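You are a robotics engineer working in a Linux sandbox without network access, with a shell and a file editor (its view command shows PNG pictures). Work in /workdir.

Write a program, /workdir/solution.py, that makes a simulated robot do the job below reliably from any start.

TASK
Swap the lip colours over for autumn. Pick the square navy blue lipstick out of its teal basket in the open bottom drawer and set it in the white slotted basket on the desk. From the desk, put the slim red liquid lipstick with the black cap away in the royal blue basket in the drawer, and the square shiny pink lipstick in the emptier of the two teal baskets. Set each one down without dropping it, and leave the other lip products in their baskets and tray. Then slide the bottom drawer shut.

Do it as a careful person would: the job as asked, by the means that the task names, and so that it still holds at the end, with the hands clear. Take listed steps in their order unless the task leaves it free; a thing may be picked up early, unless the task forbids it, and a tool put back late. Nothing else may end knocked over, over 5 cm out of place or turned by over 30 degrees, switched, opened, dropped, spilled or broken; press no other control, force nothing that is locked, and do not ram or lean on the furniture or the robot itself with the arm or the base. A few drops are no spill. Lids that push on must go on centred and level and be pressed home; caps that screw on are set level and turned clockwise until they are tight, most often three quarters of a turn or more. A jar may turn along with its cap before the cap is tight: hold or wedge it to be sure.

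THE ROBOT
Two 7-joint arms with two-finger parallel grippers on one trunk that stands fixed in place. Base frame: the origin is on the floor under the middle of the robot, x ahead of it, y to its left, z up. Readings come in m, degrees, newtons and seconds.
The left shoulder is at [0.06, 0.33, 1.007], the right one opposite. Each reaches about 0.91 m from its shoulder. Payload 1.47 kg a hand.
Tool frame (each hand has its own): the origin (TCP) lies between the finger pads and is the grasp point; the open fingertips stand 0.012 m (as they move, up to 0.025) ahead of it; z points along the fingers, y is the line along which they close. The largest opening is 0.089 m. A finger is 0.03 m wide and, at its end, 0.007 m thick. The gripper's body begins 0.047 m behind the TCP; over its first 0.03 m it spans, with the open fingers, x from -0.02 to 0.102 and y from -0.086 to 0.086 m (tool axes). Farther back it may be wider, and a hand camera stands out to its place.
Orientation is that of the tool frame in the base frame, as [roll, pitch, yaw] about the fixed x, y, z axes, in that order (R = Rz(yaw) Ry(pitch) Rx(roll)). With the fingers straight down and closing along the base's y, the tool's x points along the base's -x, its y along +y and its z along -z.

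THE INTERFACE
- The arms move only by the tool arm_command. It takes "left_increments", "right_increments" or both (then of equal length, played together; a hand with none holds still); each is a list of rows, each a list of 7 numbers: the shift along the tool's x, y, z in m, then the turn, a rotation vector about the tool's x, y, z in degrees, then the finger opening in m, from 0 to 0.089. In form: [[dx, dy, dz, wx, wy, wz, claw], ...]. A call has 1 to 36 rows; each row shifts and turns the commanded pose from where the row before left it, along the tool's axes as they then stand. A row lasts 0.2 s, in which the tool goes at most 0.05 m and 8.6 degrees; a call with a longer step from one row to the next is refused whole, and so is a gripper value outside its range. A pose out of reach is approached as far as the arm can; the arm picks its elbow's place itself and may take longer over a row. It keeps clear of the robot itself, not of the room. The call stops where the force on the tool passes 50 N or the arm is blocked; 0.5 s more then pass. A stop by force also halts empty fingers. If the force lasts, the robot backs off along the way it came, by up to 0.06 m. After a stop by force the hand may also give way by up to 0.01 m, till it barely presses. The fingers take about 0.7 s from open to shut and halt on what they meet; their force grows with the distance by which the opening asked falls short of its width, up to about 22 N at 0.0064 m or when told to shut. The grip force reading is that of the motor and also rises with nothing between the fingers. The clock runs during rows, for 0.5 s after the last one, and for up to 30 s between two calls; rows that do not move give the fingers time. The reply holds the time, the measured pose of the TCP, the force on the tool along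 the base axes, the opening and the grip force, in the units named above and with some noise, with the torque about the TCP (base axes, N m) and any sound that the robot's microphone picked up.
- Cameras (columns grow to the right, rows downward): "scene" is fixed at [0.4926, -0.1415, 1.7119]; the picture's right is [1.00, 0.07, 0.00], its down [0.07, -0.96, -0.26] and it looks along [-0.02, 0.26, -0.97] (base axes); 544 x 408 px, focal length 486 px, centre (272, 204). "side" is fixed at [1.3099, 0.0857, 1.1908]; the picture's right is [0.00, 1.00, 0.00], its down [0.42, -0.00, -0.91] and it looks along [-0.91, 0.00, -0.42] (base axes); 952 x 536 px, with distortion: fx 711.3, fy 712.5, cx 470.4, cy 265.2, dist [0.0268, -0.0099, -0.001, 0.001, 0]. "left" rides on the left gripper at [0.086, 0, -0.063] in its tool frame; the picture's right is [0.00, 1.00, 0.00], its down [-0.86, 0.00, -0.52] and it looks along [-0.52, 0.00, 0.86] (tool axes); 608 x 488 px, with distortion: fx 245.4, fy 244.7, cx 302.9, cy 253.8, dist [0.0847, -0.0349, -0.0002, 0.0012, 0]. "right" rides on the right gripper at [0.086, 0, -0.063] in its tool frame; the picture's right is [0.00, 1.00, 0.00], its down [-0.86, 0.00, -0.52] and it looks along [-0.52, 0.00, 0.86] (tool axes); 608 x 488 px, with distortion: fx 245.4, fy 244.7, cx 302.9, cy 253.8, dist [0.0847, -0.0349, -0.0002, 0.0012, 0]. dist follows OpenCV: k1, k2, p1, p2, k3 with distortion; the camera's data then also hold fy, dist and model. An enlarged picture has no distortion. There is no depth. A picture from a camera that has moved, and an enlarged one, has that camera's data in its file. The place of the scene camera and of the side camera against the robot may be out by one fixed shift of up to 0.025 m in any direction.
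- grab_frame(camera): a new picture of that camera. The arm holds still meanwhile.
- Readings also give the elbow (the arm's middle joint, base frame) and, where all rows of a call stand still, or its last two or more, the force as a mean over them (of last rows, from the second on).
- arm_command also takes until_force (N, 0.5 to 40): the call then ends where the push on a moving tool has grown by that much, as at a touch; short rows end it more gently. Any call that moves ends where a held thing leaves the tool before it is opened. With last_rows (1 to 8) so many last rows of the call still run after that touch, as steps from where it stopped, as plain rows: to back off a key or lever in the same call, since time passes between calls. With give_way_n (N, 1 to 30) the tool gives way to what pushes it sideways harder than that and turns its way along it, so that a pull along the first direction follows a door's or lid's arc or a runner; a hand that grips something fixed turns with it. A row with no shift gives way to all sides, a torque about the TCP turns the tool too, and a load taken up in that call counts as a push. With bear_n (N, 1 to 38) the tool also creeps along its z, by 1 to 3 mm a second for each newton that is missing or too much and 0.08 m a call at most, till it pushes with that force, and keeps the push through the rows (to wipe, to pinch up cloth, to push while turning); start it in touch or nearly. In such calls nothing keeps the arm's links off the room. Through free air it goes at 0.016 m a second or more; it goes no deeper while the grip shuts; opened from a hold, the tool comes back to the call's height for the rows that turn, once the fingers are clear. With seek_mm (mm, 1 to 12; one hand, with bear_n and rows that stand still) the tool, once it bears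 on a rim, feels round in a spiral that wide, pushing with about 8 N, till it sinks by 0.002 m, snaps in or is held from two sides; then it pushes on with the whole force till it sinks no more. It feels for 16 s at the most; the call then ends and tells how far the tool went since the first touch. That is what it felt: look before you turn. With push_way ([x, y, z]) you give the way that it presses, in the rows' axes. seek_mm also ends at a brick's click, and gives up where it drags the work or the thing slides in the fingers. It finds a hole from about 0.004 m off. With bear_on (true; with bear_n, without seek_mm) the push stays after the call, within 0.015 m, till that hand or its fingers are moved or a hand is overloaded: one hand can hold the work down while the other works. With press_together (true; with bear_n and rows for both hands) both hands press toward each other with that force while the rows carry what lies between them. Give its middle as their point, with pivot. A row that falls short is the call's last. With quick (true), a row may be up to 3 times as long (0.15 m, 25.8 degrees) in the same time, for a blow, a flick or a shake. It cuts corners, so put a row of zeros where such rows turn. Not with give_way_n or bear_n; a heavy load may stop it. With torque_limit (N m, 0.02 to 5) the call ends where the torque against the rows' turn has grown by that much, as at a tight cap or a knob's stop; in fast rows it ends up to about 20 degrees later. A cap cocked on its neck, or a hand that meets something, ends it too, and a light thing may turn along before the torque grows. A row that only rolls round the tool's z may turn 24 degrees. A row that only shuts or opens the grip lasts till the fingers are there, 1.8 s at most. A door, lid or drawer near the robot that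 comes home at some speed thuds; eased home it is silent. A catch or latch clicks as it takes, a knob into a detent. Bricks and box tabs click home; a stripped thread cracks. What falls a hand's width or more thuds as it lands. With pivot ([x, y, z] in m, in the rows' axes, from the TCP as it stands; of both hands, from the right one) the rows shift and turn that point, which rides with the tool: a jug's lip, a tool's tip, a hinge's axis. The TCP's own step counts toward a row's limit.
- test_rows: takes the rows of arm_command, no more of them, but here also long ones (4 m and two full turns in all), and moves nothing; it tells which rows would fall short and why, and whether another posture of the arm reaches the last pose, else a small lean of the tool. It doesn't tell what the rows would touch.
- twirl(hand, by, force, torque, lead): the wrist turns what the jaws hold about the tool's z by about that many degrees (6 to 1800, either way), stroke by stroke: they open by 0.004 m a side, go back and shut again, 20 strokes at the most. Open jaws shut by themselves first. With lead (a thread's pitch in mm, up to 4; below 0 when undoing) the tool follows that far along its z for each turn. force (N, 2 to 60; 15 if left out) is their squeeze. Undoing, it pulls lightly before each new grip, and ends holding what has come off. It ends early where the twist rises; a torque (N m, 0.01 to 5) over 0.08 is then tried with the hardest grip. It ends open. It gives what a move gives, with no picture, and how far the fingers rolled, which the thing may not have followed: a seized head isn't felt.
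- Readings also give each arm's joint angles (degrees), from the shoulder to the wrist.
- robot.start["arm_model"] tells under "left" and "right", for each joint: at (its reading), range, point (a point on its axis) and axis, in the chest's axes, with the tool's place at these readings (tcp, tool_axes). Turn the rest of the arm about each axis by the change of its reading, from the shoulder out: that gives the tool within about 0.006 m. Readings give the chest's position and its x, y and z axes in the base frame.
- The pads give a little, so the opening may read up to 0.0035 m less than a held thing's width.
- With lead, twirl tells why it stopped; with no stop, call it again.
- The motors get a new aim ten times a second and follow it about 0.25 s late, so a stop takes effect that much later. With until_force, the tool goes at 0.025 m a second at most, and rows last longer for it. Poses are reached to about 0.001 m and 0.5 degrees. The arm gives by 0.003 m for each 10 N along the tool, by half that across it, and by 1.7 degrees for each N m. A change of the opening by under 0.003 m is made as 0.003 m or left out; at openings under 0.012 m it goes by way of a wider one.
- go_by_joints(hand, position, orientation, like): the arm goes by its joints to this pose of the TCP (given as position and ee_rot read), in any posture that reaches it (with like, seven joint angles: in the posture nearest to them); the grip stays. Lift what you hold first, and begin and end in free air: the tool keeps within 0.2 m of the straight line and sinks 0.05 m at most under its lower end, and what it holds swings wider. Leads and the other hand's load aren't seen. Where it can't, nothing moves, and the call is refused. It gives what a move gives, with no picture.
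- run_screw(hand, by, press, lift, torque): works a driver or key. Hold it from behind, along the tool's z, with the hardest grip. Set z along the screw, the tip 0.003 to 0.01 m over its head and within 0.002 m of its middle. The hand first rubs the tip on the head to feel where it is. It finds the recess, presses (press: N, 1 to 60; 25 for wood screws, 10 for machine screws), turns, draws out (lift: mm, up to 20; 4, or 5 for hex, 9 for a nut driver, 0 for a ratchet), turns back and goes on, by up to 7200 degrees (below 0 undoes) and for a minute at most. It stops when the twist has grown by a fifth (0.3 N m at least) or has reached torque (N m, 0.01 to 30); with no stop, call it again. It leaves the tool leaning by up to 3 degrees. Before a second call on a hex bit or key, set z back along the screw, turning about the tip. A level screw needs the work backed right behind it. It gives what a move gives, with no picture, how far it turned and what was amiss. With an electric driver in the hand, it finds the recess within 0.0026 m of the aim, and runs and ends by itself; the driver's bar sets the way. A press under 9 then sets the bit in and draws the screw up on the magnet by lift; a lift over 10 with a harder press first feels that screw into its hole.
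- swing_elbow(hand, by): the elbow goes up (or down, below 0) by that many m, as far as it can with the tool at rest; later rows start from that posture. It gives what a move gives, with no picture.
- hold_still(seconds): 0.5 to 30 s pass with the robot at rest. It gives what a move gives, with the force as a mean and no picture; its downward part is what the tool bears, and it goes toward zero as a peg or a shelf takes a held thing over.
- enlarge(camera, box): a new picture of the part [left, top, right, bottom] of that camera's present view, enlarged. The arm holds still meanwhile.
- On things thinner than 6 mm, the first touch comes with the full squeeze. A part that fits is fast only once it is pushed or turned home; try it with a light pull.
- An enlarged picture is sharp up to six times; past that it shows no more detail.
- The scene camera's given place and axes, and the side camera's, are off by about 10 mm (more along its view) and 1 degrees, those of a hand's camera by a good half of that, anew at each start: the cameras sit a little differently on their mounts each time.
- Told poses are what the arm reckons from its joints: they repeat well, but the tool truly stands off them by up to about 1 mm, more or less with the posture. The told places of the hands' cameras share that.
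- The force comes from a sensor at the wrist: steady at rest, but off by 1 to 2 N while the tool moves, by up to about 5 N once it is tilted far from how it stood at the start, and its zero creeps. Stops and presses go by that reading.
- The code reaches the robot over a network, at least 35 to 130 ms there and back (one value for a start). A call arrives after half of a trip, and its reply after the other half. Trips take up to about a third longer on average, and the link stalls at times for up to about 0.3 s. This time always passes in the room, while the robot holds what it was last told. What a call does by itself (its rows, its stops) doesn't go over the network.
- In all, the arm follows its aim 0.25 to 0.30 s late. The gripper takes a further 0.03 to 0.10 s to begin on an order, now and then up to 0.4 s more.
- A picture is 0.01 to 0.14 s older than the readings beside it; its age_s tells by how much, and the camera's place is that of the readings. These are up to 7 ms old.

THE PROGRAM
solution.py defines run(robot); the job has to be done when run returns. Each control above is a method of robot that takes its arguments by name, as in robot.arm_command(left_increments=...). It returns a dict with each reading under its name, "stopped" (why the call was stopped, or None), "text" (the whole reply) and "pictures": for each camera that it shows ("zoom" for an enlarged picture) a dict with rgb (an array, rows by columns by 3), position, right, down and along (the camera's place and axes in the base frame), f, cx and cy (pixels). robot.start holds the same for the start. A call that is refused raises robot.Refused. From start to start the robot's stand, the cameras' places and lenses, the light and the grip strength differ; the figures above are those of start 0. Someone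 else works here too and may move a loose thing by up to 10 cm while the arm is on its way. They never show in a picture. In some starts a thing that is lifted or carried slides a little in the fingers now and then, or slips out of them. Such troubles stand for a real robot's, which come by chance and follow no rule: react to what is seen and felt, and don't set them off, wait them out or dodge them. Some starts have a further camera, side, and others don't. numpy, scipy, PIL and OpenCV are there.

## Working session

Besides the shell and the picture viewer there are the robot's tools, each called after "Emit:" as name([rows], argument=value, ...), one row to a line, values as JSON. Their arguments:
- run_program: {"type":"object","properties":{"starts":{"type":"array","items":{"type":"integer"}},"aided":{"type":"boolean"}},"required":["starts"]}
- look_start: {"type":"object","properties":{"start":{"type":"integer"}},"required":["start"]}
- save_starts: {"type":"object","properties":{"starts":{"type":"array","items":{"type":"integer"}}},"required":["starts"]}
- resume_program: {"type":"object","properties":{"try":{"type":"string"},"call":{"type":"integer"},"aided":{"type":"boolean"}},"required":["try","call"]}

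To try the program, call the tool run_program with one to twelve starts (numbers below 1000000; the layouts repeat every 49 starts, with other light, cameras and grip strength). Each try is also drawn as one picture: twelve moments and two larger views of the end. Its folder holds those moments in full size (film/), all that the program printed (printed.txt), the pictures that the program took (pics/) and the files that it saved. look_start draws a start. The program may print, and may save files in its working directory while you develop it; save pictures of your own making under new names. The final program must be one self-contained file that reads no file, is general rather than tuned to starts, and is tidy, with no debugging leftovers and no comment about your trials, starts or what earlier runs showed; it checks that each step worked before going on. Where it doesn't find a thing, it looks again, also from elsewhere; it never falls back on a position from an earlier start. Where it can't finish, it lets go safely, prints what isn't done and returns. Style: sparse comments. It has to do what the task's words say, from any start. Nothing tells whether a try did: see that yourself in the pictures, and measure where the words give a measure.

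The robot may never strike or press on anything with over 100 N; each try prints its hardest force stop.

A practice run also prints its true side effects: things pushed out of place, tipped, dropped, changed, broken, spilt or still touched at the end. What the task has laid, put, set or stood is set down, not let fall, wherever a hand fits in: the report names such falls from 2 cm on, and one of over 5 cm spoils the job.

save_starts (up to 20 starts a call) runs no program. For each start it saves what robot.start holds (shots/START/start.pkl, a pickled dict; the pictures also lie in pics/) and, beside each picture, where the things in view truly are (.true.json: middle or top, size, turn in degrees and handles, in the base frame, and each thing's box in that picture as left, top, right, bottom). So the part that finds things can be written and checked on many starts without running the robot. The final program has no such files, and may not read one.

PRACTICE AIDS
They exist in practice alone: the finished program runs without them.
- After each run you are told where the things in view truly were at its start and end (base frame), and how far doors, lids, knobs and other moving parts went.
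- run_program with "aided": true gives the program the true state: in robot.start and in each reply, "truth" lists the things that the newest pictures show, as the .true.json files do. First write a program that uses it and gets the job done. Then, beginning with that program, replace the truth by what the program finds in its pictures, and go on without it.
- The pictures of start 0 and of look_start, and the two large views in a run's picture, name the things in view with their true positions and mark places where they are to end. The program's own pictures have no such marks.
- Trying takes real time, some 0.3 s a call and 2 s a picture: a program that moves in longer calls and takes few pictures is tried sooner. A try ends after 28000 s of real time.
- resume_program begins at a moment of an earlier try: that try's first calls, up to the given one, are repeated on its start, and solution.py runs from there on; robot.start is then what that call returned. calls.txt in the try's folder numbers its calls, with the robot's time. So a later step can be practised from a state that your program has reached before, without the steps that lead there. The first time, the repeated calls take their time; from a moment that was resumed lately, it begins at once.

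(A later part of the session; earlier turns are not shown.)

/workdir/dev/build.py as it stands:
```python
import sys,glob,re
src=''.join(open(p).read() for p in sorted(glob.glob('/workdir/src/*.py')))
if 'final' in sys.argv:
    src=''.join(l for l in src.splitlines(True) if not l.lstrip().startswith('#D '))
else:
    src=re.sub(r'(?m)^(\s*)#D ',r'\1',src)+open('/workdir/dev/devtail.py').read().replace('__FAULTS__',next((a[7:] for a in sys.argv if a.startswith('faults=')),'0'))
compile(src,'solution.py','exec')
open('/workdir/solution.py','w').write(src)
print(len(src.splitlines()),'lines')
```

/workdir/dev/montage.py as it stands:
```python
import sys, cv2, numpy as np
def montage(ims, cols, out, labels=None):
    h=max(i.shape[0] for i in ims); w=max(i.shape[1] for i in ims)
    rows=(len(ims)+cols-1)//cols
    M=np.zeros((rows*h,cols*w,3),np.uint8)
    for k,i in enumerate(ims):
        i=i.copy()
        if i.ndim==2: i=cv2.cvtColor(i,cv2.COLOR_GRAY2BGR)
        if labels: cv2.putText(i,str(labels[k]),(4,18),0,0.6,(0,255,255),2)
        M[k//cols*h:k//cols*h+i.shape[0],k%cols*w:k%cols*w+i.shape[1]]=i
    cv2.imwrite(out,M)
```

```bash
cd /workdir && cat dev/devtail.py; cat dev/judge.py | head -60
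```

```text
# ================= dev logging
import pickle, traceback, time
_LOG = []
FAULTS = __FAULTS__
_STATE = dict(D=np.zeros(3), n=0, pics=0, clock=0, file=None, truth={})

def note(*a):
    if _STATE['file'] is None:
        _STATE['file'] = open('notes.txt', 'w')
    print(f"[{_STATE['n']} p{_STATE['pics']} t{_STATE['clock']:.0f}]", *a, file=_STATE['file'], flush=True)

def mm(p, digits=0):
    v = (np.asarray(p) * 1000).round(digits)
    return '(' + ' '.join(f'{x:g}' for x in v) + ')'

def show(i):
    return f"{'U' if i.upright else 'L'}{mm(i.pose.p, 1)} h{heading(i.pose.R[:, 0]):.0f} q{i.quality:.2f}"

def describe(c):
    q = c.arm.posture(c.tool)
    return (f"{c.arm.side} cost {c.cost:.1f} p {mm(q[:3])} lean {q[3:5].round()} yaw {q[5]:.0f} ext {c.arm.extent(c.tool):.3f} open {c.opening:.3f}"
            + (f" hold {mm(c.held.pose.p)}" if c.held else ''))

class _Spy:
    def __init__(self, robot):
        self._r, self.Refused, self.start = robot, robot.Refused, robot.start
        _LOG.append(('start', {}, self._strip(robot.start, True)))
        self._truth(robot.start)
        self._last, self._phase = dict(robot.start), 0
        rng = np.random.default_rng(int(abs(sum(robot.start['pictures']['left']['position'])) * 1e7) + FAULTS)
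        self._plan = {i.name: (int(rng.choice([1, 2, 2])), round(rng.uniform(0.25, 1), 2)) for i in (NAVY, RED, PINK)}

    def _fault(self, name, kw):
        if name != 'arm_command' or not FAULTS or FAULTS >= 100:
            return False
        key = next(k for k in kw if k.endswith('increments'))
        rows, gap = kw[key], self._last[key.split('_')[0] + '_finger_gap']
        held = _STATE['job'].arm.held
        if held is None or rows[-1][6] != 0.0 or len(rows) < 6:
            self._phase = 0
            return False
        self._phase += 1
        plan = self._plan.get(held.name)
        if plan is None or plan[0] != self._phase:
            return False
        del self._plan[held.name]
        i = int(plan[1] * (len(rows) - 3))
        new = [list(r) for r in rows[:i + 2]]
        for r in new[i:]:
            r[6] = held.width + 0.012
        kw[key] = (new + [[0.0] * 6 + [held.width + 0.012]] + [[0.0] * 7] * 3)[-36:]
        kw.pop('until_force', None)
        note('INJECT slip', held.name, plan)
        return True

    def _strip(self, r, start=False):
        r = dict(r)
        r['pictures'] = {c: dict(p, rgb=cv2.imencode('.png', np.asarray(p['rgb']))[1]) for c, p in (r.get('pictures') or {}).items()}
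        return r

    def _truth(self, r):
        tr = r.get('truth')
        for t in (tr['things'] if isinstance(tr, dict) else tr or []):
            if 'centre' in t and not t['name'].endswith(' cap') and any(k in t['name'] for k in ('navy', 'red liq', 'pink-c', 'basket', 'lip drawer')):
                v = np.r_[t['centre'], t.get('yaw', 0) / 2000, t.get('tilt', 0) / 2000, t.get('now', 0)]
                old = _STATE['truth'].get(t['name'])
                if old is None or np.abs(v - old).max() > 0.0025:
                    _STATE['truth'][t['name']] = v
                    note('   TRUE', t['name'], mm(t['centre']), t.get('yaw'), t.get('tilt'), t.get('now', ''))

    def __getattr__(self, name):
        def call(**kw):
            fault = self._fault(name, kw)
            r = getattr(self._r, name)(**kw)
            if fault:
                r = dict(r, stopped='the held thing left the tool (injected)')
            self._last = dict(self._last, **r)
            _STATE['n'] += 1
            _STATE['pics'] += name in ('grab_frame', 'enlarge')
            _STATE['clock'] = r.get('clock', _STATE['clock'])
            _LOG.append((name, kw, self._strip(r)))
            if r.get('stopped'):
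                note('   stopped:', str(r['stopped'])[:150].replace('the force on the tool changed by as much as was asked; the commanded pose now lies on the row','FELT').split("'s line")[0])
            for k in r:
                if 'sound' in k or 'hear' in k:
                    note('   ', k, r[k])
            self._truth(r)
            return r
        return call

_run = run
_init = Job.__init__

def _job_init(self, robot):
    _init(self, robot)
    _STATE['job'] = self
Job.__init__ = _job_init

_transfer = Job.transfer

def _moved_transfer(self, item, basket):
    if 100 <= FAULTS < 200:
        rng = np.random.default_rng(int(abs(sum(self.robot.start['pictures']['left']['position'])) * 1e7) + FAULTS + len(item.name))
        def shift(lo, hi):
            a = rng.uniform(0, 6.283)
            return rng.uniform(lo, hi) * np.array([np.cos(a), np.sin(a), 0])
        if item is NAVY:
            for _ in range(100):
                d = shift(0.02, 0.1)
                if self.room.drawer.pose.local(self.white.pose.p + d)[1] > 0.13 and all(np.linalg.norm((self.white.pose.p + d - i.pose.p)[:2]) > 0.11 for i in self.room.loose.values()):
                    break
            self.white.pose = Pose(self.white.pose.p + d, turn('z', rng.uniform(-20, 20)) @ self.white.pose.R)
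            note('INJECT white believed off by', mm(d))
        elif item.name in self.room.loose:
            was = self.room.loose[item.name]
            for _ in range(100):
                d = shift(0.015, 0.1)
                p = was.pose.p + d
                if self.room.drawer.pose.local(p)[1] > 0.09 and not self.white.holds(p, -0.05) and all(np.linalg.norm((p - i.pose.p)[:2]) > 0.06 for i in self.room.loose.values() if i is not was):
                    break
            self.remember(replace(was, pose=Pose(p, turn('z', rng.uniform(-30, 30)) @ was.pose.R)))
            note('INJECT', item.name, 'believed off by', mm(d))
    return _transfer(self, item, basket)
Job.transfer = _moved_transfer

_fit = fit_rims

def fit_rims(views, things, *a, **k):
    shares = _fit(views, things, *a, **k)
    return shares * 0 if FAULTS == 200 and len(views) == 1 else shares

def run(robot):
    t = time.process_time()
    try:
        _run(_Spy(robot))
    except Exception:
        note(traceback.format_exc())
        print('CRASH')
    note('end; cpu', round(time.process_time() - t))
    pickle.dump(_LOG, open('log.pkl', 'wb'))
# verdict for aided dev runs, from the logged truth
import sys,glob,pickle,re,numpy as np
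for p in sorted(glob.glob(f'/workdir/runs/{sys.argv[1]}*/log.pkl')):
    L=pickle.load(open(p,'rb')); T={}; 
    for n,k,r in L:
        tr=r.get('truth'); tr=(tr['things'] if isinstance(tr,dict) else tr) or []
        now={t['name']:t for t in tr if 'centre' in t}
        if 'lip drawer' in now and abs(now['lip drawer'].get('now',0)-0.32)>0.003 and 'open' not in T: T['open']=dict(T)
        T.update(now)
    O=T.get('open',T); c=lambda n:np.array(O[n]['centre'])
    def rel(a,b):
        try: return ((c(a)-c(b))*1000).round().astype(int).tolist()
        except KeyError: return None
    notes=open(p.replace('log.pkl','notes.txt')).read()
    arms=''.join(m[0] for m in re.findall(r'(?:set down|push) (\w+)',notes))
    odd=[l[:110] for l in notes.splitlines() if re.search('trouble|anew|blocked|stuck|Traceback|refused',l)]
    print(p.split('/')[-2],(c('lip drawer')[:2]*1000).round(),len(L)-1,'calls',arms,'navy',rel('navy-cased mocha lipstick','white basket'),'red',rel('red liquid lipstick','blue basket'),'pink',rel('pink-cased rose lipstick','nudes basket'),'drawer',T['lip drawer'].get('now'))
    for l in odd: print('      ',l)
```

```bash
cd /workdir && python dev/build.py faults=103
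```

```text
1713 lines
```

Emit:
run_program(starts=[294706,74951,500370,127568], aided=true)

```text
start 294706: the program ran to its end; ended at 233 s after 88 calls; force stops 0; side effects: none; picture: runs/023_start294706/film.png
truly, at the start (base frame, m): navy-cased mocha lipstick middle [0.509, 0.002, 0.74], turned 163.0 degrees; white basket top [0.72, 0.3, 0.722], turned -90.0 degrees; red liquid lipstick middle [0.51, 0.256, 0.728], turned 180.0 degrees; blue basket top [0.543, -0.146, 0.73], turned 179.0 degrees; pink-cased rose lipstick middle [0.58, 0.26, 0.735], turned 180.0 degrees; nudes basket top [0.532, 0.018, 0.73], turned -179.0 degrees; lip drawer middle [0.6, -0.083, 0.747], slid to 0.32 (shut 0.0, open 0.32); bronzer compact lid middle [0.585, -0.28, 0.93], turned to -0.0 degrees (shut 0.0, open 125.0); bronzer compact middle [0.585, -0.28, 0.924], turned -180.0 degrees; teal-cased black mascara middle [0.525, -0.301, 0.832], turned -180.0 degrees; blue basket middle [0.543, -0.146, 0.756], turned 179.0 degrees; copper lip gloss middle [0.518, -0.137, 0.738], turned 177.0 degrees; hand mirror middle [0.6, -0.37, 1.026], turned -172.0 degrees; copper lip gloss cap middle [0.517, -0.158, 0.738], turned 177.0 degrees; plum liquid lipstick middle [0.539, -0.137, 0.738], turned 177.0 degrees; navy-cased mocha lipstick cap middle [0.499, -0.03, 0.74], turned 163.0 degrees
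truly, at the end (base frame, m): navy-cased mocha lipstick middle [0.721, 0.3, 0.732], turned -89.0 degrees; white basket top [0.72, 0.3, 0.722], turned -90.0 degrees; red liquid lipstick middle [0.532, -0.449, 0.746], turned 177.0 degrees; pink-cased rose lipstick middle [0.532, -0.311, 0.745], turned -179.0 degrees; lip drawer middle [0.6, -0.403, 0.747], slid to -0.0 (shut 0.0, open 0.32); hand mirror middle [0.6, -0.37, 1.026], turned -172.0 degrees; comb middle [0.6, -0.52, 1.022], turned 174.0 degrees; violet-cased blue mascara middle [0.499, -0.473, 0.833], turned -179.0 degrees; face drawer middle [0.6, -0.403, 0.939], slid to 0.0 (shut 0.0, open 0.32); bronzer compact lid middle [0.585, -0.28, 0.93], turned to -0.0 degrees (shut 0.0, open 125.0); green liquid eyeshadow middle [0.525, -0.478, 0.832], turned 177.0 degrees; gold liquid eyeshadow middle [0.555, -0.457, 0.832], turned -176.0 degrees; gold liquid eyeshadow cap middle [0.557, -0.475, 0.832], turned -176.0 degrees; green basket middle [0.652, -0.5, 0.948], turned -179.0 degrees; copper-cased brown mascara middle [0.581, -0.481, 0.832], turned 178.0 degrees; eye drawer middle [0.6, -0.403, 0.843], slid to 0.0 (shut 0.0, open 0.32)
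truly, parts that move: lip drawer slides from 0 (shut) to 320 (open) mm: 320 at the start, -0 to 320 on the way, -0 at the end; bronzer compact lid turns from 0 (shut) to 125 (open) degrees: -0 at the start, -0 to -0 on the way, -0 at the end; blush compact lid turns from 0 (shut) to 125 (open) degrees: -0 at the start, -0 to -0 on the way, -0 at the end; face drawer slides from 0 (shut) to 320 (open) mm: 0 at the start, 0 to 0 on the way, 0 at the end; clear-capped taupe lipstick sleeve turns from 0 (shut) to 540 (open) degrees: 0 at the start, 0 to 0 on the way, 0 at the end; green eyeshadow palette lid turns from 0 (shut) to 125 (open) degrees: -0 at the start, -0 to -0 on the way, -0 at the end; eye drawer slides from 0 (shut) to 320 (open) mm: 0 at the start, 0 to 0 on the way, 0 at the end

start 74951: the program ran to its end; ended at 254 s after 92 calls; force stops 0; side effects: none; picture: runs/023_start74951/film.png
truly, at the start (base frame, m): navy-cased mocha lipstick middle [0.609, -0.098, 0.74], turned 163.0 degrees; white basket top [0.82, 0.2, 0.722], turned -90.0 degrees; red liquid lipstick middle [0.61, 0.156, 0.728], turned 180.0 degrees; blue basket top [0.643, -0.247, 0.73], turned 179.0 degrees; pink-cased rose lipstick middle [0.68, 0.16, 0.735], turned 180.0 degrees; nudes basket top [0.632, -0.083, 0.73], turned -179.0 degrees; lip drawer middle [0.7, -0.183, 0.747], slid to 0.32 (shut 0.0, open 0.32); teal-cased black mascara middle [0.625, -0.401, 0.832], turned 180.0 degrees; blue basket middle [0.643, -0.247, 0.756], turned 179.0 degrees; copper lip gloss middle [0.618, -0.237, 0.738], turned 177.0 degrees; nude lip liner middle [0.598, -0.415, 0.828], turned 180.0 degrees; plum liquid lipstick middle [0.639, -0.237, 0.738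], turned 177.0 degrees; black-cased dark red lipstick middle [0.663, -0.225, 0.739], turned 177.0 degrees; copper lip gloss cap middle [0.617, -0.258, 0.738], turned 177.0 degrees; navy-cased mocha lipstick cap middle [0.599, -0.13, 0.74], turned 163.0 degrees; plum liquid lipstick cap middle [0.638, -0.259, 0.738], turned 177.0 degrees
truly, at the end (base frame, m): navy-cased mocha lipstick middle [0.803, 0.2, 0.732], turned -90.0 degrees; white basket top [0.82, 0.2, 0.722], turned -90.0 degrees; red liquid lipstick middle [0.648, -0.551, 0.747], turned 176.0 degrees; pink-cased rose lipstick middle [0.631, -0.403, 0.745], turned -179.0 degrees; nudes basket top [0.632, -0.403, 0.73], turned -179.0 degrees; lip drawer middle [0.7, -0.503, 0.747], slid to 0.0 (shut 0.0, open 0.32); hand mirror middle [0.7, -0.47, 1.026], turned -172.0 degrees; contour palette lid middle [0.632, -0.61, 0.93], turned to -0.0 degrees (shut 0.0, open 125.0)
truly, parts that move: lip drawer slides from 0 (shut) to 320 (open) mm: 320 at the start, -0 to 320 on the way, 0 at the end; clear-capped taupe lipstick sleeve turns from 0 (shut) to 540 (open) degrees: 0 at the start, 0 to 0 on the way, 0 at the end; green eyeshadow palette lid turns from 0 (shut) to 125 (open) degrees: -0 at the start, -0 to -0 on the way, -0 at the end; contour palette lid turns from 0 (shut) to 125 (open) degrees: -0 at the start, -0 to -0 on the way, -0 at the end

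start 500370: the program ran to its end; ended at 259 s after 102 calls; force stops 0; side effects: none; picture: runs/023_start500370/film.png
truly, at the start (base frame, m): navy-cased mocha lipstick middle [0.459, -0.148, 0.74], turned 163.0 degrees; white basket top [0.67, 0.15, 0.722], turned -90.0 degrees; red liquid lipstick middle [0.46, 0.106, 0.728], turned 180.0 degrees; blue basket top [0.493, -0.297, 0.73], turned 179.0 degrees; pink-cased rose lipstick middle [0.53, 0.11, 0.735], turned 180.0 degrees; nudes basket top [0.482, -0.132, 0.73], turned -179.0 degrees; lip drawer middle [0.55, -0.233, 0.747], slid to 0.32 (shut 0.0, open 0.32); bronzer compact lid middle [0.535, -0.43, 0.93], turned to -0.0 degrees (shut 0.0, open 125.0); bronzer compact middle [0.535, -0.43, 0.924], turned 180.0 degrees; beige concealer middle [0.46, -0.448, 0.928], turned 180.0 degrees; blush compact lid middle [0.625, -0.43, 0.93], turned to -0.0 degrees (shut 0.0, open 125.0); blush compact middle [0.625, -0.43, 0.924], turned 180.0 degrees; teal-cased black mascara middle [0.475, -0.451, 0.832], turned 180.0 degrees; green eyeshadow palette lid middle [0.585, -0.43, 0.834], turned to -0.0 degrees (shut 0.0, open 125.0); hand mirror middle [0.55, -0.52, 1.026], turned -172.0 degrees; green eyeshadow palette middle [0.585, -0.43, 0.828], turned 180.0 degrees
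truly, at the end (base frame, m): navy-cased mocha lipstick middle [0.656, 0.149, 0.732], turned -90.0 degrees; white basket top [0.67, 0.15, 0.722], turned -90.0 degrees; red liquid lipstick middle [0.497, -0.6, 0.742], turned 175.0 degrees; pink-cased rose lipstick middle [0.474, -0.46, 0.745], turned -179.0 degrees; lip drawer middle [0.55, -0.553, 0.747], slid to -0.0 (shut 0.0, open 0.32); hand mirror middle [0.55, -0.52, 1.026], turned -172.0 degrees; bronzer compact lid middle [0.535, -0.43, 0.93], turned to -0.0 degrees (shut 0.0, open 125.0); face drawer middle [0.55, -0.553, 0.939], slid to 0.0 (shut 0.0, open 0.32); contour palette lid middle [0.482, -0.66, 0.93], turned to -0.0 degrees (shut 0.0, open 125.0); comb middle [0.55, -0.67, 1.022], turned 174.0 degrees; blush compact lid middle [0.625, -0.43, 0.93], turned to -0.0 degrees (shut 0.0, open 125.0); violet-cased blue mascara middle [0.448, -0.624, 0.833], turned -179.0 degrees; pink-cased rose lipstick cap middle [0.474, -0.46, 0.777], turned -179.0 degrees; green liquid eyeshadow middle [0.475, -0.628, 0.832], turned 177.0 degrees; eye drawer middle [0.55, -0.553, 0.843], slid to 0.0 (shut 0.0, open 0.32); gold liquid eyeshadow middle [0.505, -0.607, 0.832], turned -176.0 degrees
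truly, parts that move: lip drawer slides from 0 (shut) to 320 (open) mm: 320 at the start, -0 to 320 on the way, -0 at the end; bronzer compact lid turns from 0 (shut) to 125 (open) degrees: -0 at the start, -0 to -0 on the way, -0 at the end; blush compact lid turns from 0 (shut) to 125 (open) degrees: -0 at the start, -0 to -0 on the way, -0 at the end; green eyeshadow palette lid turns from 0 (shut) to 125 (open) degrees: -0 at the start, -0 to -0 on the way, -0 at the end; face drawer slides from 0 (shut) to 320 (open) mm: 0 at the start, 0 to 0 on the way, 0 at the end; contour palette lid turns from 0 (shut) to 125 (open) degrees: -0 at the start, -0 to -0 on the way, -0 at the end; clear-capped taupe lipstick sleeve turns from 0 (shut) to 540 (open) degrees: 0 at the start, 0 to 0 on the way, 0 at the end; eye drawer slides from 0 (shut) to 320 (open) mm: 0 at the start, 0 to 0 on the way, 0 at the end

start 127568: the program ran to its end; ended at 233 s after 90 calls; force stops 0; side effects: none; picture: runs/023_start127568/film.png
truly, at the start (base frame, m): navy-cased mocha lipstick middle [0.459, -0.098, 0.74], turned 163.0 degrees; white basket top [0.67, 0.2, 0.722], turned -90.0 degrees; red liquid lipstick middle [0.46, 0.156, 0.728], turned 180.0 degrees; blue basket top [0.493, -0.247, 0.73], turned 179.0 degrees; pink-cased rose lipstick middle [0.53, 0.16, 0.735], turned 180.0 degrees; nudes basket top [0.482, -0.082, 0.73], turned -179.0 degrees; lip drawer middle [0.55, -0.183, 0.747], slid to 0.32 (shut 0.0, open 0.32); bronzer compact lid middle [0.535, -0.38, 0.93], turned to -0.0 degrees (shut 0.0, open 125.0); beige concealer middle [0.46, -0.398, 0.928], turned 180.0 degrees; teal-cased black mascara middle [0.475, -0.401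, 0.832], turned 180.0 degrees; blue basket middle [0.493, -0.247, 0.756], turned 179.0 degrees; gold-cased chestnut lipstick cap middle [0.567, -0.24, 0.757], turned 177.0 degrees; green eyeshadow palette lid middle [0.585, -0.38, 0.834], turned to -0.0 degrees (shut 0.0, open 125.0); plum liquid lipstick middle [0.489, -0.237, 0.738], turned 177.0 degrees; copper lip gloss middle [0.468, -0.237, 0.738], turned 177.0 degrees; black-cased dark red lipstick middle [0.513, -0.225, 0.739], turned 177.0 degrees
truly, at the end (base frame, m): navy-cased mocha lipstick middle [0.673, 0.212, 0.732], turned -75.0 degrees; white basket top [0.67, 0.2, 0.722], turned -90.0 degrees; red liquid lipstick middle [0.469, -0.55, 0.738], turned 70.0 degrees; pink-cased rose lipstick middle [0.482, -0.401, 0.745], turned -178.0 degrees; lip drawer middle [0.55, -0.503, 0.747], slid to -0.0 (shut 0.0, open 0.32); hand mirror middle [0.55, -0.47, 1.026], turned -172.0 degrees; beige concealer middle [0.46, -0.398, 0.928], turned 180.0 degrees; bronzer compact lid middle [0.535, -0.38, 0.93], turned to -0.0 degrees (shut 0.0, open 125.0); face drawer middle [0.55, -0.503, 0.939], slid to 0.0 (shut 0.0, open 0.32); teal-cased black mascara middle [0.475, -0.401, 0.832], turned 180.0 degrees; comb middle [0.55, -0.62, 1.022], turned 174.0 degrees; eye drawer middle [0.55, -0.503, 0.843], slid to 0.0 (shut 0.0, open 0.32); pink-cased rose lipstick cap middle [0.482, -0.401, 0.777], turned -178.0 degrees; nudes basket middle [0.48, -0.404, 0.756], turned 180.0 degrees; slim gold-cased sand lipstick cap middle [0.473, -0.362, 0.737], turned 87.0 degrees; bronze-cased brown lipstick cap middle [0.48, -0.344, 0.739], turned 90.0 degrees
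truly, parts that move: lip drawer slides from 0 (shut) to 320 (open) mm: 320 at the start, -0 to 320 on the way, -0 at the end; bronzer compact lid turns from 0 (shut) to 125 (open) degrees: -0 at the start, -0 to -0 on the way, -0 at the end; green eyeshadow palette lid turns from 0 (shut) to 125 (open) degrees: -0 at the start, -0 to -0 on the way, -0 at the end; face drawer slides from 0 (shut) to 320 (open) mm: 0 at the start, 0 to 0 on the way, 0 at the end; highlighter compact lid turns from 0 (shut) to 125 (open) degrees: -0 at the start, -0 to -0 on the way, -0 at the end; eye drawer slides from 0 (shut) to 320 (open) mm: 0 at the start, 0 to 0 on the way, 0 at the end; clear-capped taupe lipstick sleeve turns from 0 (shut) to 540 (open) degrees: 0 at the start, 0 to 0 on the way, 0 at the end
```

```bash
cd /workdir && python dev/build.py final && cmp solution.py /tmp/final_v2.py && cmp solution.py runs/022_start294706/solution.py && echo "final restored, identical to the one tried"; python dev/judge.py 023; grep -n 'red liq\|INJECT\|set down' runs/023_start127568/notes.txt | cut -c1-170
```

```text
1553 lines
final restored, identical to the one tried
023_start127568 [ 550. -183.] 90 calls llllr navy [3, 12, -16] red [-6, 16, -2] pink [3, 3, -11] drawer -0.0
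       [30 p11 t64] basket anew white (-44.4 -30.3 -0.4)
       [58 p19 t142] trouble the pink lipstick is no longer there
023_start294706 [600. -83.] 88 calls lllll navy [1, 0, -16] red [-11, 18, -10] pink [0, -9, -11] drawer -0.0
       [30 p11 t62] basket anew white (-79.6 11.8 0)
       [40 p14 t91] trouble the red liquid lipstick is no longer there
023_start500370 [ 550. -233.] 102 calls llrrr navy [-14, -1, -16] red [4, 17, -13] pink [-6, -8, -11] drawer -0.0
       [30 p11 t64] basket anew white (-30.7 -56.6 0.2)
       [40 p14 t97] trouble the red liquid lipstick is no longer there
       [72 p25 t172] trouble the pink lipstick is no longer there
023_start74951 [ 700. -183.] 92 calls lllll navy [-17, 0, -16] red [5, 16, -9] pink [-1, 0, -11] drawer 0.0
       [30 p11 t63] basket anew white (-28.1 -5.8 -0.3)
       [40 p14 t98] trouble the red liquid lipstick is no longer there
       [62 p21 t164] trouble the pink lipstick is no longer there
2:[0 p0 t0]    TRUE red liquid lipstick (460 156 728) 180.0 90 
12:[16 p6 t30] recognise red liquid lipstick 8 ['L(459.6 138.1 727.4) h89 q0.72', 'L(459.6 138.1 727.4) h89 q0.72', 'L(459.9 176.9 727.4) h-90 q0.73', 'L(459.9 177 727.4)
15:[16 p6 t30] INJECT white believed off by (45 31 0)
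24:[24 p8 t52] set down left cost 1.1 p (694 229 754) lean [20.  1.] yaw 4 ext 0.490 open 0.030 hold (21 0 31)
29:[30 p11 t64] recognise red liquid lipstick 8 ['L(459.3 138 727.4) h89 q0.72', 'L(459.3 138 727.4) h89 q0.72', 'L(459.9 176.9 727.4) h-90 q0.73', 'L(459.8 176.9 727.4) 
33:[30 p11 t64] set down left cost 1.7 p (659 208 754) lean [19.  5.] yaw 15 ext 0.466 open 0.030 hold (21 0 31)
42:[38 p13 t85] INJECT red liquid lipstick believed off by (3 69 0)
50:[47 p16 t117]    TRUE red liquid lipstick (461 156 728) -180.0 90 
52:[48 p16 t120]    TRUE red liquid lipstick (461 164 838) -180.0 90 
53:[48 p16 t120] set down left cost 1.4 p (490 -216 777) lean [ -3. -20.] yaw 81 ext 0.566 open 0.025 hold (-21 0 31)
54:[49 p16 t125]    TRUE red liquid lipstick (488 -225 839) 171.0 90 
56:[51 p17 t129]    TRUE red liquid lipstick (489 -224 775) 171.0 90 
58:[52 p17 t133]    TRUE red liquid lipstick (488 -231 754) 171.0 90 
62:[56 p18 t138] INJECT pink lipstick believed off by (-53 -34 0)
74:[69 p23 t166] set down left cost 0.5 p (482 -82 775) lean [0. 0.] yaw -89 ext 0.514 open 0.030 hold (-0 0 13)
85:[82 p25 t201]    TRUE red liquid lipstick (487 -242 754) 171.0 91 
90:[83 p25 t213]    TRUE red liquid lipstick (469 -514 738) 70.0 90 
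94:[84 p25 t215]    TRUE red liquid lipstick (469 -538 738) 71.0 90 
98:[85 p25 t222]    TRUE red liquid lipstick (469 -550 738) 71.0 90 
```

```bash
cd /workdir && python dev/build.py faults=5
```

```text
1713 lines
```

Emit:
run_program(starts=[294706,74951,725394,127568], aided=true)

```text
start 294706: the program ran to its end; ended at 318 s after 122 calls; force stops 0; side effects: none; picture: runs/024_start294706/film.png
truly, at the start (base frame, m): navy-cased mocha lipstick middle [0.509, 0.002, 0.74], turned 163.0 degrees; white basket top [0.72, 0.3, 0.722], turned -90.0 degrees; red liquid lipstick middle [0.51, 0.256, 0.728], turned 180.0 degrees; blue basket top [0.543, -0.146, 0.73], turned 179.0 degrees; pink-cased rose lipstick middle [0.58, 0.26, 0.735], turned 180.0 degrees; nudes basket top [0.532, 0.018, 0.73], turned -179.0 degrees; lip drawer middle [0.6, -0.083, 0.747], slid to 0.32 (shut 0.0, open 0.32); bronzer compact lid middle [0.585, -0.28, 0.93], turned to -0.0 degrees (shut 0.0, open 125.0); bronzer compact middle [0.585, -0.28, 0.924], turned -180.0 degrees; teal-cased black mascara middle [0.525, -0.301, 0.832], turned -180.0 degrees; blue basket middle [0.543, -0.146, 0.756], turned 179.0 degrees; copper lip gloss middle [0.518, -0.137, 0.738], turned 177.0 degrees; hand mirror middle [0.6, -0.37, 1.026], turned -172.0 degrees; copper lip gloss cap middle [0.517, -0.158, 0.738], turned 177.0 degrees; plum liquid lipstick middle [0.539, -0.137, 0.738], turned 177.0 degrees; navy-cased mocha lipstick cap middle [0.499, -0.03, 0.74], turned 163.0 degrees
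truly, at the end (base frame, m): navy-cased mocha lipstick middle [0.712, 0.31, 0.732], turned -135.0 degrees; white basket top [0.722, 0.3, 0.722], turned -89.0 degrees; red liquid lipstick middle [0.52, -0.448, 0.741], turned -1.0 degrees; pink-cased rose lipstick middle [0.533, -0.305, 0.74], turned -60.0 degrees; lip drawer middle [0.6, -0.403, 0.747], slid to 0.0 (shut 0.0, open 0.32); hand mirror middle [0.6, -0.37, 1.026], turned -172.0 degrees; comb middle [0.6, -0.52, 1.022], turned 174.0 degrees; violet-cased blue mascara middle [0.499, -0.473, 0.833], turned -179.0 degrees; face drawer middle [0.6, -0.403, 0.939], slid to 0.0 (shut 0.0, open 0.32); bronzer compact lid middle [0.585, -0.28, 0.93], turned to -0.0 degrees (shut 0.0, open 125.0); green liquid eyeshadow middle [0.525, -0.478, 0.832], turned 177.0 degrees; gold liquid eyeshadow middle [0.555, -0.457, 0.832], turned -176.0 degrees; gold liquid eyeshadow cap middle [0.557, -0.475, 0.832], turned -176.0 degrees; green basket middle [0.652, -0.5, 0.948], turned -179.0 degrees; copper-cased brown mascara middle [0.581, -0.481, 0.832], turned 178.0 degrees; eye drawer middle [0.6, -0.403, 0.843], slid to 0.0 (shut 0.0, open 0.32)
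truly, parts that move: lip drawer slides from 0 (shut) to 320 (open) mm: 320 at the start, -0 to 320 on the way, 0 at the end; bronzer compact lid turns from 0 (shut) to 125 (open) degrees: -0 at the start, -0 to -0 on the way, -0 at the end; blush compact lid turns from 0 (shut) to 125 (open) degrees: -0 at the start, -0 to -0 on the way, -0 at the end; face drawer slides from 0 (shut) to 320 (open) mm: 0 at the start, 0 to 0 on the way, 0 at the end; clear-capped taupe lipstick sleeve turns from 0 (shut) to 540 (open) degrees: 0 at the start, 0 to 0 on the way, 0 at the end; green eyeshadow palette lid turns from 0 (shut) to 125 (open) degrees: -0 at the start, -0 to -0 on the way, -0 at the end; eye drawer slides from 0 (shut) to 320 (open) mm: 0 at the start, 0 to 0 on the way, 0 at the end

start 74951: the program ran to its end; ended at 356 s after 147 calls; force stops 0; side effects: none; picture: runs/024_start74951/film.png
truly, at the start (base frame, m): navy-cased mocha lipstick middle [0.609, -0.098, 0.74], turned 163.0 degrees; white basket top [0.82, 0.2, 0.722], turned -90.0 degrees; red liquid lipstick middle [0.61, 0.156, 0.728], turned 180.0 degrees; blue basket top [0.643, -0.247, 0.73], turned 179.0 degrees; pink-cased rose lipstick middle [0.68, 0.16, 0.735], turned 180.0 degrees; nudes basket top [0.632, -0.083, 0.73], turned -179.0 degrees; lip drawer middle [0.7, -0.183, 0.747], slid to 0.32 (shut 0.0, open 0.32); teal-cased black mascara middle [0.625, -0.401, 0.832], turned 180.0 degrees; blue basket middle [0.643, -0.247, 0.756], turned 179.0 degrees; copper lip gloss middle [0.618, -0.237, 0.738], turned 177.0 degrees; nude lip liner middle [0.598, -0.415, 0.828], turned 180.0 degrees; plum liquid lipstick middle [0.639, -0.237, 0.738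], turned 177.0 degrees; black-cased dark red lipstick middle [0.663, -0.225, 0.739], turned 177.0 degrees; copper lip gloss cap middle [0.617, -0.258, 0.738], turned 177.0 degrees; navy-cased mocha lipstick cap middle [0.599, -0.13, 0.74], turned 163.0 degrees; plum liquid lipstick cap middle [0.638, -0.259, 0.738], turned 177.0 degrees
truly, at the end (base frame, m): navy-cased mocha lipstick middle [0.813, 0.187, 0.732], turned -47.0 degrees; white basket top [0.82, 0.2, 0.722], turned -90.0 degrees; red liquid lipstick middle [0.629, -0.231, 0.754], turned 177.0 degrees; blue basket top [0.643, -0.247, 0.73], turned 179.0 degrees; pink-cased rose lipstick middle [0.602, 0.017, 0.73], turned -4.0 degrees; nudes basket top [0.629, -0.083, 0.73], turned -179.0 degrees; lip drawer middle [0.7, -0.183, 0.747], slid to 0.32 (shut 0.0, open 0.32); hand mirror middle [0.7, -0.47, 1.026], turned -172.0 degrees; contour palette lid middle [0.632, -0.61, 0.93], turned to -0.0 degrees (shut 0.0, open 125.0)
truly, parts that move: lip drawer slides from 0 (shut) to 320 (open) mm: 320 at the start, 320 to 320 on the way, 320 at the end; contour palette lid turns from 0 (shut) to 125 (open) degrees: -0 at the start, -0 to -0 on the way, -0 at the end; clear-capped taupe lipstick sleeve turns from 0 (shut) to 540 (open) degrees: 0 at the start, 0 to 0 on the way, 0 at the end
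Not done: putting the pink lipstick in the emptier teal basket, shutting the drawer (the pink lipstick could not be put in its place: the pink lipstick is no longer there).

start 725394: the program ran to its end; ended at 250 s after 96 calls; force stops 0; side effects: none; picture: runs/024_start725394/film.png
truly, at the start (base frame, m): navy-cased mocha lipstick middle [0.509, -0.098, 0.74], turned 163.0 degrees; white basket top [0.72, 0.2, 0.722], turned -90.0 degrees; red liquid lipstick middle [0.51, 0.156, 0.728], turned 180.0 degrees; blue basket top [0.543, -0.247, 0.73], turned 179.0 degrees; pink-cased rose lipstick middle [0.58, 0.16, 0.735], turned 180.0 degrees; nudes basket top [0.532, -0.083, 0.73], turned -179.0 degrees; lip drawer middle [0.6, -0.183, 0.747], slid to 0.32 (shut 0.0, open 0.32); bronzer compact lid middle [0.585, -0.38, 0.93], turned to -0.0 degrees (shut 0.0, open 125.0); blush compact lid middle [0.675, -0.38, 0.93], turned to -0.0 degrees (shut 0.0, open 125.0); blue basket middle [0.543, -0.247, 0.756], turned 179.0 degrees; gold-cased chestnut lipstick middle [0.619, -0.199, 0.757], turned 177.0 degrees; gold-cased chestnut lipstick cap middle [0.617, -0.24, 0.757], turned 177.0 degrees; coral lip gloss middle [0.635, -0.231, 0.757], turned 174.0 degrees; black-cased dark red lipstick middle [0.563, -0.225, 0.739], turned 177.0 degrees; plum liquid lipstick middle [0.539, -0.237, 0.738], turned 177.0 degrees; teal-cased black mascara middle [0.525, -0.401, 0.832], turned 180.0 degrees
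truly, at the end (base frame, m): navy-cased mocha lipstick middle [0.704, 0.198, 0.732], turned -90.0 degrees; white basket top [0.721, 0.2, 0.722], turned -90.0 degrees; red liquid lipstick middle [0.541, -0.516, 0.782], turned 173.0 degrees; pink-cased rose lipstick middle [0.547, -0.362, 0.754], turned -174.0 degrees; nudes basket top [0.531, -0.403, 0.73], turned -179.0 degrees; lip drawer middle [0.6, -0.503, 0.747], slid to 0.0 (shut 0.0, open 0.32); hand mirror middle [0.6, -0.47, 1.026], turned -172.0 degrees; bronzer compact lid middle [0.585, -0.38, 0.93], turned to -0.0 degrees (shut 0.0, open 125.0); face drawer middle [0.6, -0.503, 0.939], slid to 0.0 (shut 0.0, open 0.32); comb middle [0.6, -0.62, 1.022], turned 174.0 degrees; violet-cased blue mascara cap middle [0.499, -0.597, 0.833], turned -179.0 degrees; green liquid eyeshadow cap middle [0.524, -0.596, 0.832], turned 177.0 degrees; eye drawer middle [0.6, -0.503, 0.843], slid to 0.0 (shut 0.0, open 0.32); blush compact lid middle [0.675, -0.38, 0.93], turned to -0.0 degrees (shut 0.0, open 125.0)
truly, parts that move: lip drawer slides from 0 (shut) to 320 (open) mm: 320 at the start, -0 to 320 on the way, 0 at the end; bronzer compact lid turns from 0 (shut) to 125 (open) degrees: -0 at the start, -0 to -0 on the way, -0 at the end; blush compact lid turns from 0 (shut) to 125 (open) degrees: -0 at the start, -0 to -0 on the way, -0 at the end; face drawer slides from 0 (shut) to 320 (open) mm: 0 at the start, 0 to 0 on the way, 0 at the end; eye drawer slides from 0 (shut) to 320 (open) mm: 0 at the start, 0 to 0 on the way, 0 at the end; clear-capped taupe lipstick sleeve turns from 0 (shut) to 540 (open) degrees: 0 at the start, 0 to 0 on the way, 0 at the end; green eyeshadow palette lid turns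 from 0 (shut) to 125 (open) degrees: -0 at the start, -0 to -0 on the way, -0 at the end

start 127568: the program ran to its end; ended at 225 s after 84 calls; force stops 0; side effects: none; picture: runs/024_start127568/film.png
truly, at the start (base frame, m): navy-cased mocha lipstick middle [0.459, -0.098, 0.74], turned 163.0 degrees; white basket top [0.67, 0.2, 0.722], turned -90.0 degrees; red liquid lipstick middle [0.46, 0.156, 0.728], turned 180.0 degrees; blue basket top [0.493, -0.247, 0.73], turned 179.0 degrees; pink-cased rose lipstick middle [0.53, 0.16, 0.735], turned 180.0 degrees; nudes basket top [0.482, -0.082, 0.73], turned -179.0 degrees; lip drawer middle [0.55, -0.183, 0.747], slid to 0.32 (shut 0.0, open 0.32); bronzer compact lid middle [0.535, -0.38, 0.93], turned to -0.0 degrees (shut 0.0, open 125.0); beige concealer middle [0.46, -0.398, 0.928], turned 180.0 degrees; teal-cased black mascara middle [0.475, -0.401, 0.832], turned 180.0 degrees; blue basket middle [0.493, -0.247, 0.756], turned 179.0 degrees; gold-cased chestnut lipstick cap middle [0.567, -0.24, 0.757], turned 177.0 degrees; green eyeshadow palette lid middle [0.585, -0.38, 0.834], turned to -0.0 degrees (shut 0.0, open 125.0); plum liquid lipstick middle [0.489, -0.237, 0.738], turned 177.0 degrees; copper lip gloss middle [0.468, -0.237, 0.738], turned 177.0 degrees; black-cased dark red lipstick middle [0.513, -0.225, 0.739], turned 177.0 degrees
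truly, at the end (base frame, m): navy-cased mocha lipstick middle [0.656, 0.199, 0.732], turned 171.0 degrees; white basket top [0.671, 0.2, 0.722], turned -90.0 degrees; red liquid lipstick middle [0.446, 0.034, 0.728], turned -175.0 degrees; blue basket top [0.493, -0.247, 0.73], turned 179.0 degrees; pink-cased rose lipstick middle [0.519, 0.157, 0.735], turned -148.0 degrees; nudes basket top [0.482, -0.083, 0.73], turned -179.0 degrees; lip drawer middle [0.55, -0.183, 0.747], slid to 0.32 (shut 0.0, open 0.32); hand mirror middle [0.55, -0.47, 1.026], turned -172.0 degrees; beige concealer middle [0.46, -0.398, 0.928], turned 180.0 degrees; bronzer compact lid middle [0.535, -0.38, 0.93], turned to -0.0 degrees (shut 0.0, open 125.0); face drawer middle [0.55, -0.503, 0.939], slid to 0.0 (shut 0.0, open 0.32); teal-cased black mascara middle [0.475, -0.401, 0.832], turned 180.0 degrees; comb middle [0.55, -0.62, 1.022], turned 174.0 degrees; eye drawer middle [0.55, -0.503, 0.843], slid to 0.0 (shut 0.0, open 0.32); copper lip gloss cap middle [0.467, -0.258, 0.738], turned 177.0 degrees
truly, parts that move: lip drawer slides from 0 (shut) to 320 (open) mm: 320 at the start, 320 to 320 on the way, 320 at the end; bronzer compact lid turns from 0 (shut) to 125 (open) degrees: -0 at the start, -0 to -0 on the way, -0 at the end; green eyeshadow palette lid turns from 0 (shut) to 125 (open) degrees: -0 at the start, -0 to -0 on the way, -0 at the end; face drawer slides from 0 (shut) to 320 (open) mm: 0 at the start, 0 to 0 on the way, 0 at the end; highlighter compact lid turns from 0 (shut) to 125 (open) degrees: -0 at the start, -0 to -0 on the way, -0 at the end; eye drawer slides from 0 (shut) to 320 (open) mm: 0 at the start, 0 to 0 on the way, 0 at the end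; clear-capped taupe lipstick sleeve turns from 0 (shut) to 540 (open) degrees: 0 at the start, 0 to 0 on the way, 0 at the end
Not done: putting the red liquid lipstick in the blue basket, putting the pink lipstick in the emptier teal basket, shutting the drawer (the red liquid lipstick could not be put in its place: there is no room to grip the red liquid lipstick).
```

```bash
cd /workdir && python dev/build.py final && cmp solution.py /tmp/final_v2.py && echo "final restored"; python dev/judge.py 024; tail -n 3 runs/024_*/printed.txt
```

```text
1553 lines
final restored
024_start127568 [ 550. -183.] 84 calls lll navy [-15, -1, -16] red [-47, 281, -28] pink [37, 240, -21] drawer 0.32
       [25 p8 t61] trouble the navy lipstick slipped out of the fingers
       [54 p16 t140] trouble the red liquid lipstick slipped out of the fingers
       [58 p18 t147] trouble there is no room to grip the red liquid lipstick
       [62 p20 t159] trouble there is no room to grip the red liquid lipstick
       [66 p22 t170] trouble there is no room to grip the red liquid lipstick
       [70 p24 t182] trouble there is no room to grip the red liquid lipstick
       [74 p26 t194] trouble there is no room to grip the red liquid lipstick
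       [78 p28 t205] trouble there is no room to grip the red liquid lipstick
       [82 p30 t217] trouble there is no room to grip the red liquid lipstick
024_start294706 [600. -83.] 122 calls llllll navy [-10, 10, -16] red [-24, 19, -15] pink [1, -2, -16] drawer 0.0
       [25 p8 t57] trouble the navy lipstick slipped out of the fingers
       [54 p16 t130] trouble the red liquid lipstick slipped out of the fingers
       [90 p28 t219] trouble the pink lipstick slipped out of the fingers
024_start725394 [ 600. -183.] 96 calls lllr navy [-17, -2, -16] red [-2, 53, 26] pink [16, 42, -2] drawer 0.0
       [24 p8 t54] trouble the navy lipstick slipped out of the fingers
       [58 p18 t141] trouble the red liquid lipstick slipped out of the fingers
       [75 p24 t184] trouble the pink lipstick slipped out of the fingers
024_start74951 [ 700. -183.] 147 calls llll navy [-7, -13, -16] red [-14, 16, -2] pink [-27, 100, -26] drawer 0.32
       [25 p8 t56] trouble the navy lipstick slipped out of the fingers
       [61 p20 t148] trouble the red liquid lipstick slipped out of the fingers
       [90 p28 t218] trouble the pink lipstick slipped out of the fingers
       [108 p37 t258] trouble the pink lipstick is no longer under the fingers
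       [115 p40 t275] trouble the pink lipstick is no longer there
       [121 p43 t290] trouble the pink lipstick is no longer there
       [127 p46 t306] trouble the pink lipstick is no longer there
       [133 p49 t321] trouble the pink lipstick is no longer there
       [139 p52 t336] trouble the pink lipstick is no longer there
       [145 p55 t352] trouble the pink lipstick is no longer there
==> runs/024_start127568/printed.txt <==
Not done: putting the red liquid lipstick in the blue basket, putting the pink lipstick in the emptier teal basket, shutting the drawer (the red liquid lipstick could not be put in its place: there is no room to grip the red liquid lipstick).

==> runs/024_start294706/printed.txt <==

==> runs/024_start725394/printed.txt <==

==> runs/024_start74951/printed.txt <==
Not done: putting the pink lipstick in the emptier teal basket, shutting the drawer (the pink lipstick could not be put in its place: the pink lipstick is no longer there).
```

```bash
cd /workdir && cmp solution.py /tmp/final_v2.py && echo "final in place"; echo ---725394; grep -n 'INJECT\|trouble\|TRUE red\|TRUE pink\|recognise red\|recognise pink\|confirm' runs/024_start725394/notes.txt | sed -n '8,40p' | cut -c1-210; echo ---74951; sed -n '/INJECT slip pink/,$p' runs/024_start74951/notes.txt | head -24 | cut -c1-220; echo ---127568; sed -n '/INJECT slip red/,$p' runs/024_start127568/notes.txt | head -9 | cut -c1-220; ls runs/024_start725394/pics | tr '\n' ' ' | cut -c1-900; cat dev/pics.py | head -20
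```

```text
final in place
---725394
25:[24 p8 t54] trouble the navy lipstick slipped out of the fingers
28:[35 p13 t75] confirm L(509.9 -106.3 739.6) h65 q0.78 -> L(510.2 -105.5 739.6) h65 q0.84
29:[37 p14 t80] confirm L(510.2 -105.5 739.6) h65 q0.84 -> L(510.3 -103.2 739.6) h65 q0.78
41:[49 p16 t108] confirm L(719.8 197.7 732.8) h180 q0.78 -> L(720.3 197.1 732.8) h180 q0.81
44:[51 p17 t120] confirm L(510 137.2 727.4) h90 q0.75 -> L(509.9 140.9 727.4) h90 q0.97
45:[53 p18 t125] confirm L(509.9 140.9 727.4) h90 q0.97 -> L(509.8 142 727.4) h90 q0.91
49:[57 p18 t135]    TRUE red liquid lipstick (509 164 838) 180.0 90 
51:[57 p18 t135] INJECT slip red liquid lipstick (2, 0.95)
53:[58 p18 t141]    TRUE red liquid lipstick (541 -194 782) 173.0 114 
54:[58 p18 t141] trouble the red liquid lipstick slipped out of the fingers
55:[67 p22 t157] recognise red liquid lipstick 30 ['L(538 -210.3 774.8) h80 q0.85', 'L(538.3 -211.3 771.9) h82 q0.78', 'L(538.3 -211.3 771.8) h82 q0.78', 'L(544 -172.8 784.6) h-97 q0.81']
57:[69 p23 t167] confirm U(580.7 158.8 752.4) h-3 q0.74 -> U(580.4 159.2 752.4) h-1 q0.94
58:[71 p24 t172] confirm U(580.4 159.2 752.4) h-1 q0.94 -> U(580.2 159.7 752.4) h-1 q0.93
60:[74 p24 t179]    TRUE pink-cased rose lipstick (580 161 831) 180.0 0 
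62:[74 p24 t179] INJECT slip pink lipstick (2, 0.82)
64:[75 p24 t184]    TRUE pink-cased rose lipstick (547 -41 754) -174.0 106 
65:[75 p24 t184] trouble the pink lipstick slipped out of the fingers
66:[83 p28 t197] recognise pink lipstick 171 ['L(549.3 -58.4 748.7) h97 q0.94', 'L(549.3 -58.4 748.7) h97 q0.94', 'L(549.3 -58.4 748.7) h97 q0.94', 'L(549.3 -58.4 748.7) h97 q0.94']
69:[88 p28 t218]    TRUE red liquid lipstick (541 -207 782) 173.0 114 
70:[88 p28 t218]    TRUE pink-cased rose lipstick (547 -54 754) -174.0 106 
74:[89 p28 t230]    TRUE red liquid lipstick (541 -489 782) 173.0 114 
75:[89 p28 t230]    TRUE pink-cased rose lipstick (547 -335 754) -174.0 106 
78:[90 p28 t231]    TRUE red liquid lipstick (541 -505 782) 173.0 114 
79:[90 p28 t231]    TRUE pink-cased rose lipstick (547 -351 754) -174.0 106 
83:[91 p28 t239]    TRUE red liquid lipstick (541 -516 782) 173.0 114 
84:[91 p28 t239]    TRUE pink-cased rose lipstick (547 -362 754) -174.0 106 
---74951
[89 p28 t213] INJECT slip pink lipstick (2, 0.75)
[90 p28 t218]    stopped: the held thing left the tool (injected)
[90 p28 t218]    TRUE pink-cased rose lipstick (602 17 730) -4.0 90 
[90 p28 t218] trouble the pink lipstick slipped out of the fingers
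[98 p32 t228] recognise pink lipstick 210 ['U(606.7 80 709.6) h-98 q0.54', 'U(606.8 78.5 709.9) h80 q0.54', 'U(606.1 79 709.6) h83 q0.54', 'U(605.8 59.7 708.8) h-5 q0.58']
[102 p34 t236] recognise pink lipstick 29 ['L(603.5 37.3 729.4) h86 q0.80', 'L(603.5 37.3 729.4) h86 q0.80', 'U(601.5 31.7 751.9) h40 q0.34', 'U(601.5 31.7 751.9) h40 q0.34']
[102 p34 t236] white (819 202 775)
[102 p34 t236] grip left cost 2.6 p (604 50 746) lean [ -1. -10.] yaw -94 ext 0.521 open 0.044 hold (10 0 19)
[104 p35 t244] confirm L(603.5 37.3 729.4) h86 q0.80 -> L(605 60.8 729.4) h86 q0.47
[104 p35 t244] grip left cost 2.3 p (605 64 746) lean [ -1. -10.] yaw -94 ext 0.516 open 0.044 hold (0 0 17)
[106 p36 t253] confirm L(605 60.8 729.4) h86 q0.47 -> L(604.1 53 729.4) h87 q0.61
[108 p37 t258] confirm L(604.1 53 729.4) h87 q0.61 -> L(611.7 -4.8 729.4) h82 q0.00
[108 p37 t258] trouble the pink lipstick is no longer under the fingers
[113 p39 t267] recognise pink lipstick 29 ['L(603.7 37.1 729.4) h86 q0.80', 'L(603.7 37.2 729.4) h86 q0.80', 'U(601.8 32 751.9) h40 q0.34', 'U(601.9 32 751.9) h40 q0.34']
[113 p39 t267] white (819 202 775)
[113 p39 t267] grip left cost 2.7 p (605 50 746) lean [ -1. -10.] yaw -94 ext 0.521 open 0.044 hold (10 0 19)
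[115 p40 t275] confirm L(603.7 37.1 729.4) h86 q0.80 -> L(604.5 61 729.4) h87 q0.39
[115 p40 t275] trouble the pink lipstick is no longer there
[119 p42 t282] recognise pink lipstick 29 ['L(603.5 37.1 729.4) h86 q0.80', 'L(603.5 37.1 729.4) h86 q0.80', 'U(601.6 32.7 751.9) h39 q0.32', 'U(601.7 32.7 751.9) h39 q0.32']
[119 p42 t282] white (819 202 775)
[119 p42 t282] grip left cost 2.6 p (604 50 746) lean [ -1. -10.] yaw -94 ext 0.521 open 0.044 hold (10 -0 19)
[121 p43 t290] confirm L(603.5 37.1 729.4) h86 q0.80 -> L(605.1 60.4 729.4) h86 q0.41
[121 p43 t290] trouble the pink lipstick is no longer there
[125 p45 t297] recognise pink lipstick 29 ['L(603.4 37.1 729.4) h86 q0.81', 'L(603.4 37 729.4) h86 q0.81', 'U(601.3 31.3 751.9) h41 q0.35', 'U(601.3 31.3 751.9) h41 q0.34']
---127568
[53 p16 t136] INJECT slip red liquid lipstick (2, 0.38)
[54 p16 t140]    stopped: the held thing left the tool (injected)
[54 p16 t140]     heard thud
[54 p16 t140]    TRUE red liquid lipstick (446 34 728) -175.0 90 
[54 p16 t140] trouble the red liquid lipstick slipped out of the fingers
[58 p18 t147] recognise red liquid lipstick 4 ['L(427.9 33.2 727.4) h5 q0.89', 'L(427.9 33.2 727.4) h5 q0.89', 'L(468.4 36.1 727.4) h-177 q0.90', 'L(468.3 36.1 727.4) h-177 q0.90']
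[58 p18 t147] recognise pink lipstick 50 ['U(519.3 156.8 752.4) h31 q0.78', 'U(519.3 156.8 752.4) h31 q0.78', 'U(519.3 156.8 752.4) h31 q0.78', 'U(519.4 156.8 752.4) h31 q0.77']
[58 p18 t147] white (671 200 777)
[58 p18 t147] trouble there is no room to grip the red liquid lipstick
000_left.json 000_left.png 000_right.json 000_right.png 000_scene.json 000_scene.png 000_side.json 000_side.png 008_left.json 008_left.png 010_left.json 010_left.png 012_left.json 012_left.png 015_left.json 015_left.png 018_left.json 018_left.png 020_left.json 020_left.png 023_left.json 023_left.png 025_left.json 025_left.png 034_left.json 034_left.png 037_left.json 037_left.png 039_left.json 039_left.png 041_left.json 041_left.png 044_left.json 044_left.png 046_left.json 046_left.png 055_left.json 055_left.png 062_left.json 062_left.png 065_left.json 065_left.png 067_left.json 067_left.png 078_left.json 078_left.png 080_left.json 080_left.png 082_left.json 082_left.png 085_left.json 085_left.png 088_left.json 088_left.png 090_left.json 090_left.png 098_left.json 098_left.png 100_left.json 100_left.png 102_left.json 102_left.png 104_left.json 104_left.png 
import pickle,cv2,sys,numpy as np,glob
from montage import montage
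def load(run):
    L=pickle.load(open(glob.glob(f'/workdir/runs/{run}')[0]+'/log.pkl','rb'))
    return [cv2.imdecode(list(r['pictures'].values())[0]['rgb'],1) for n,k,r in L if n in('grab_frame','enlarge')]
if __name__=='__main__':
    P=load(sys.argv[1]); idx=[int(a) for a in sys.argv[2:]]
    montage([P[k-1][20:420,60:548,::-1].copy() for k in idx],4 if len(idx)>6 else 3,'m1.png',idx)
```

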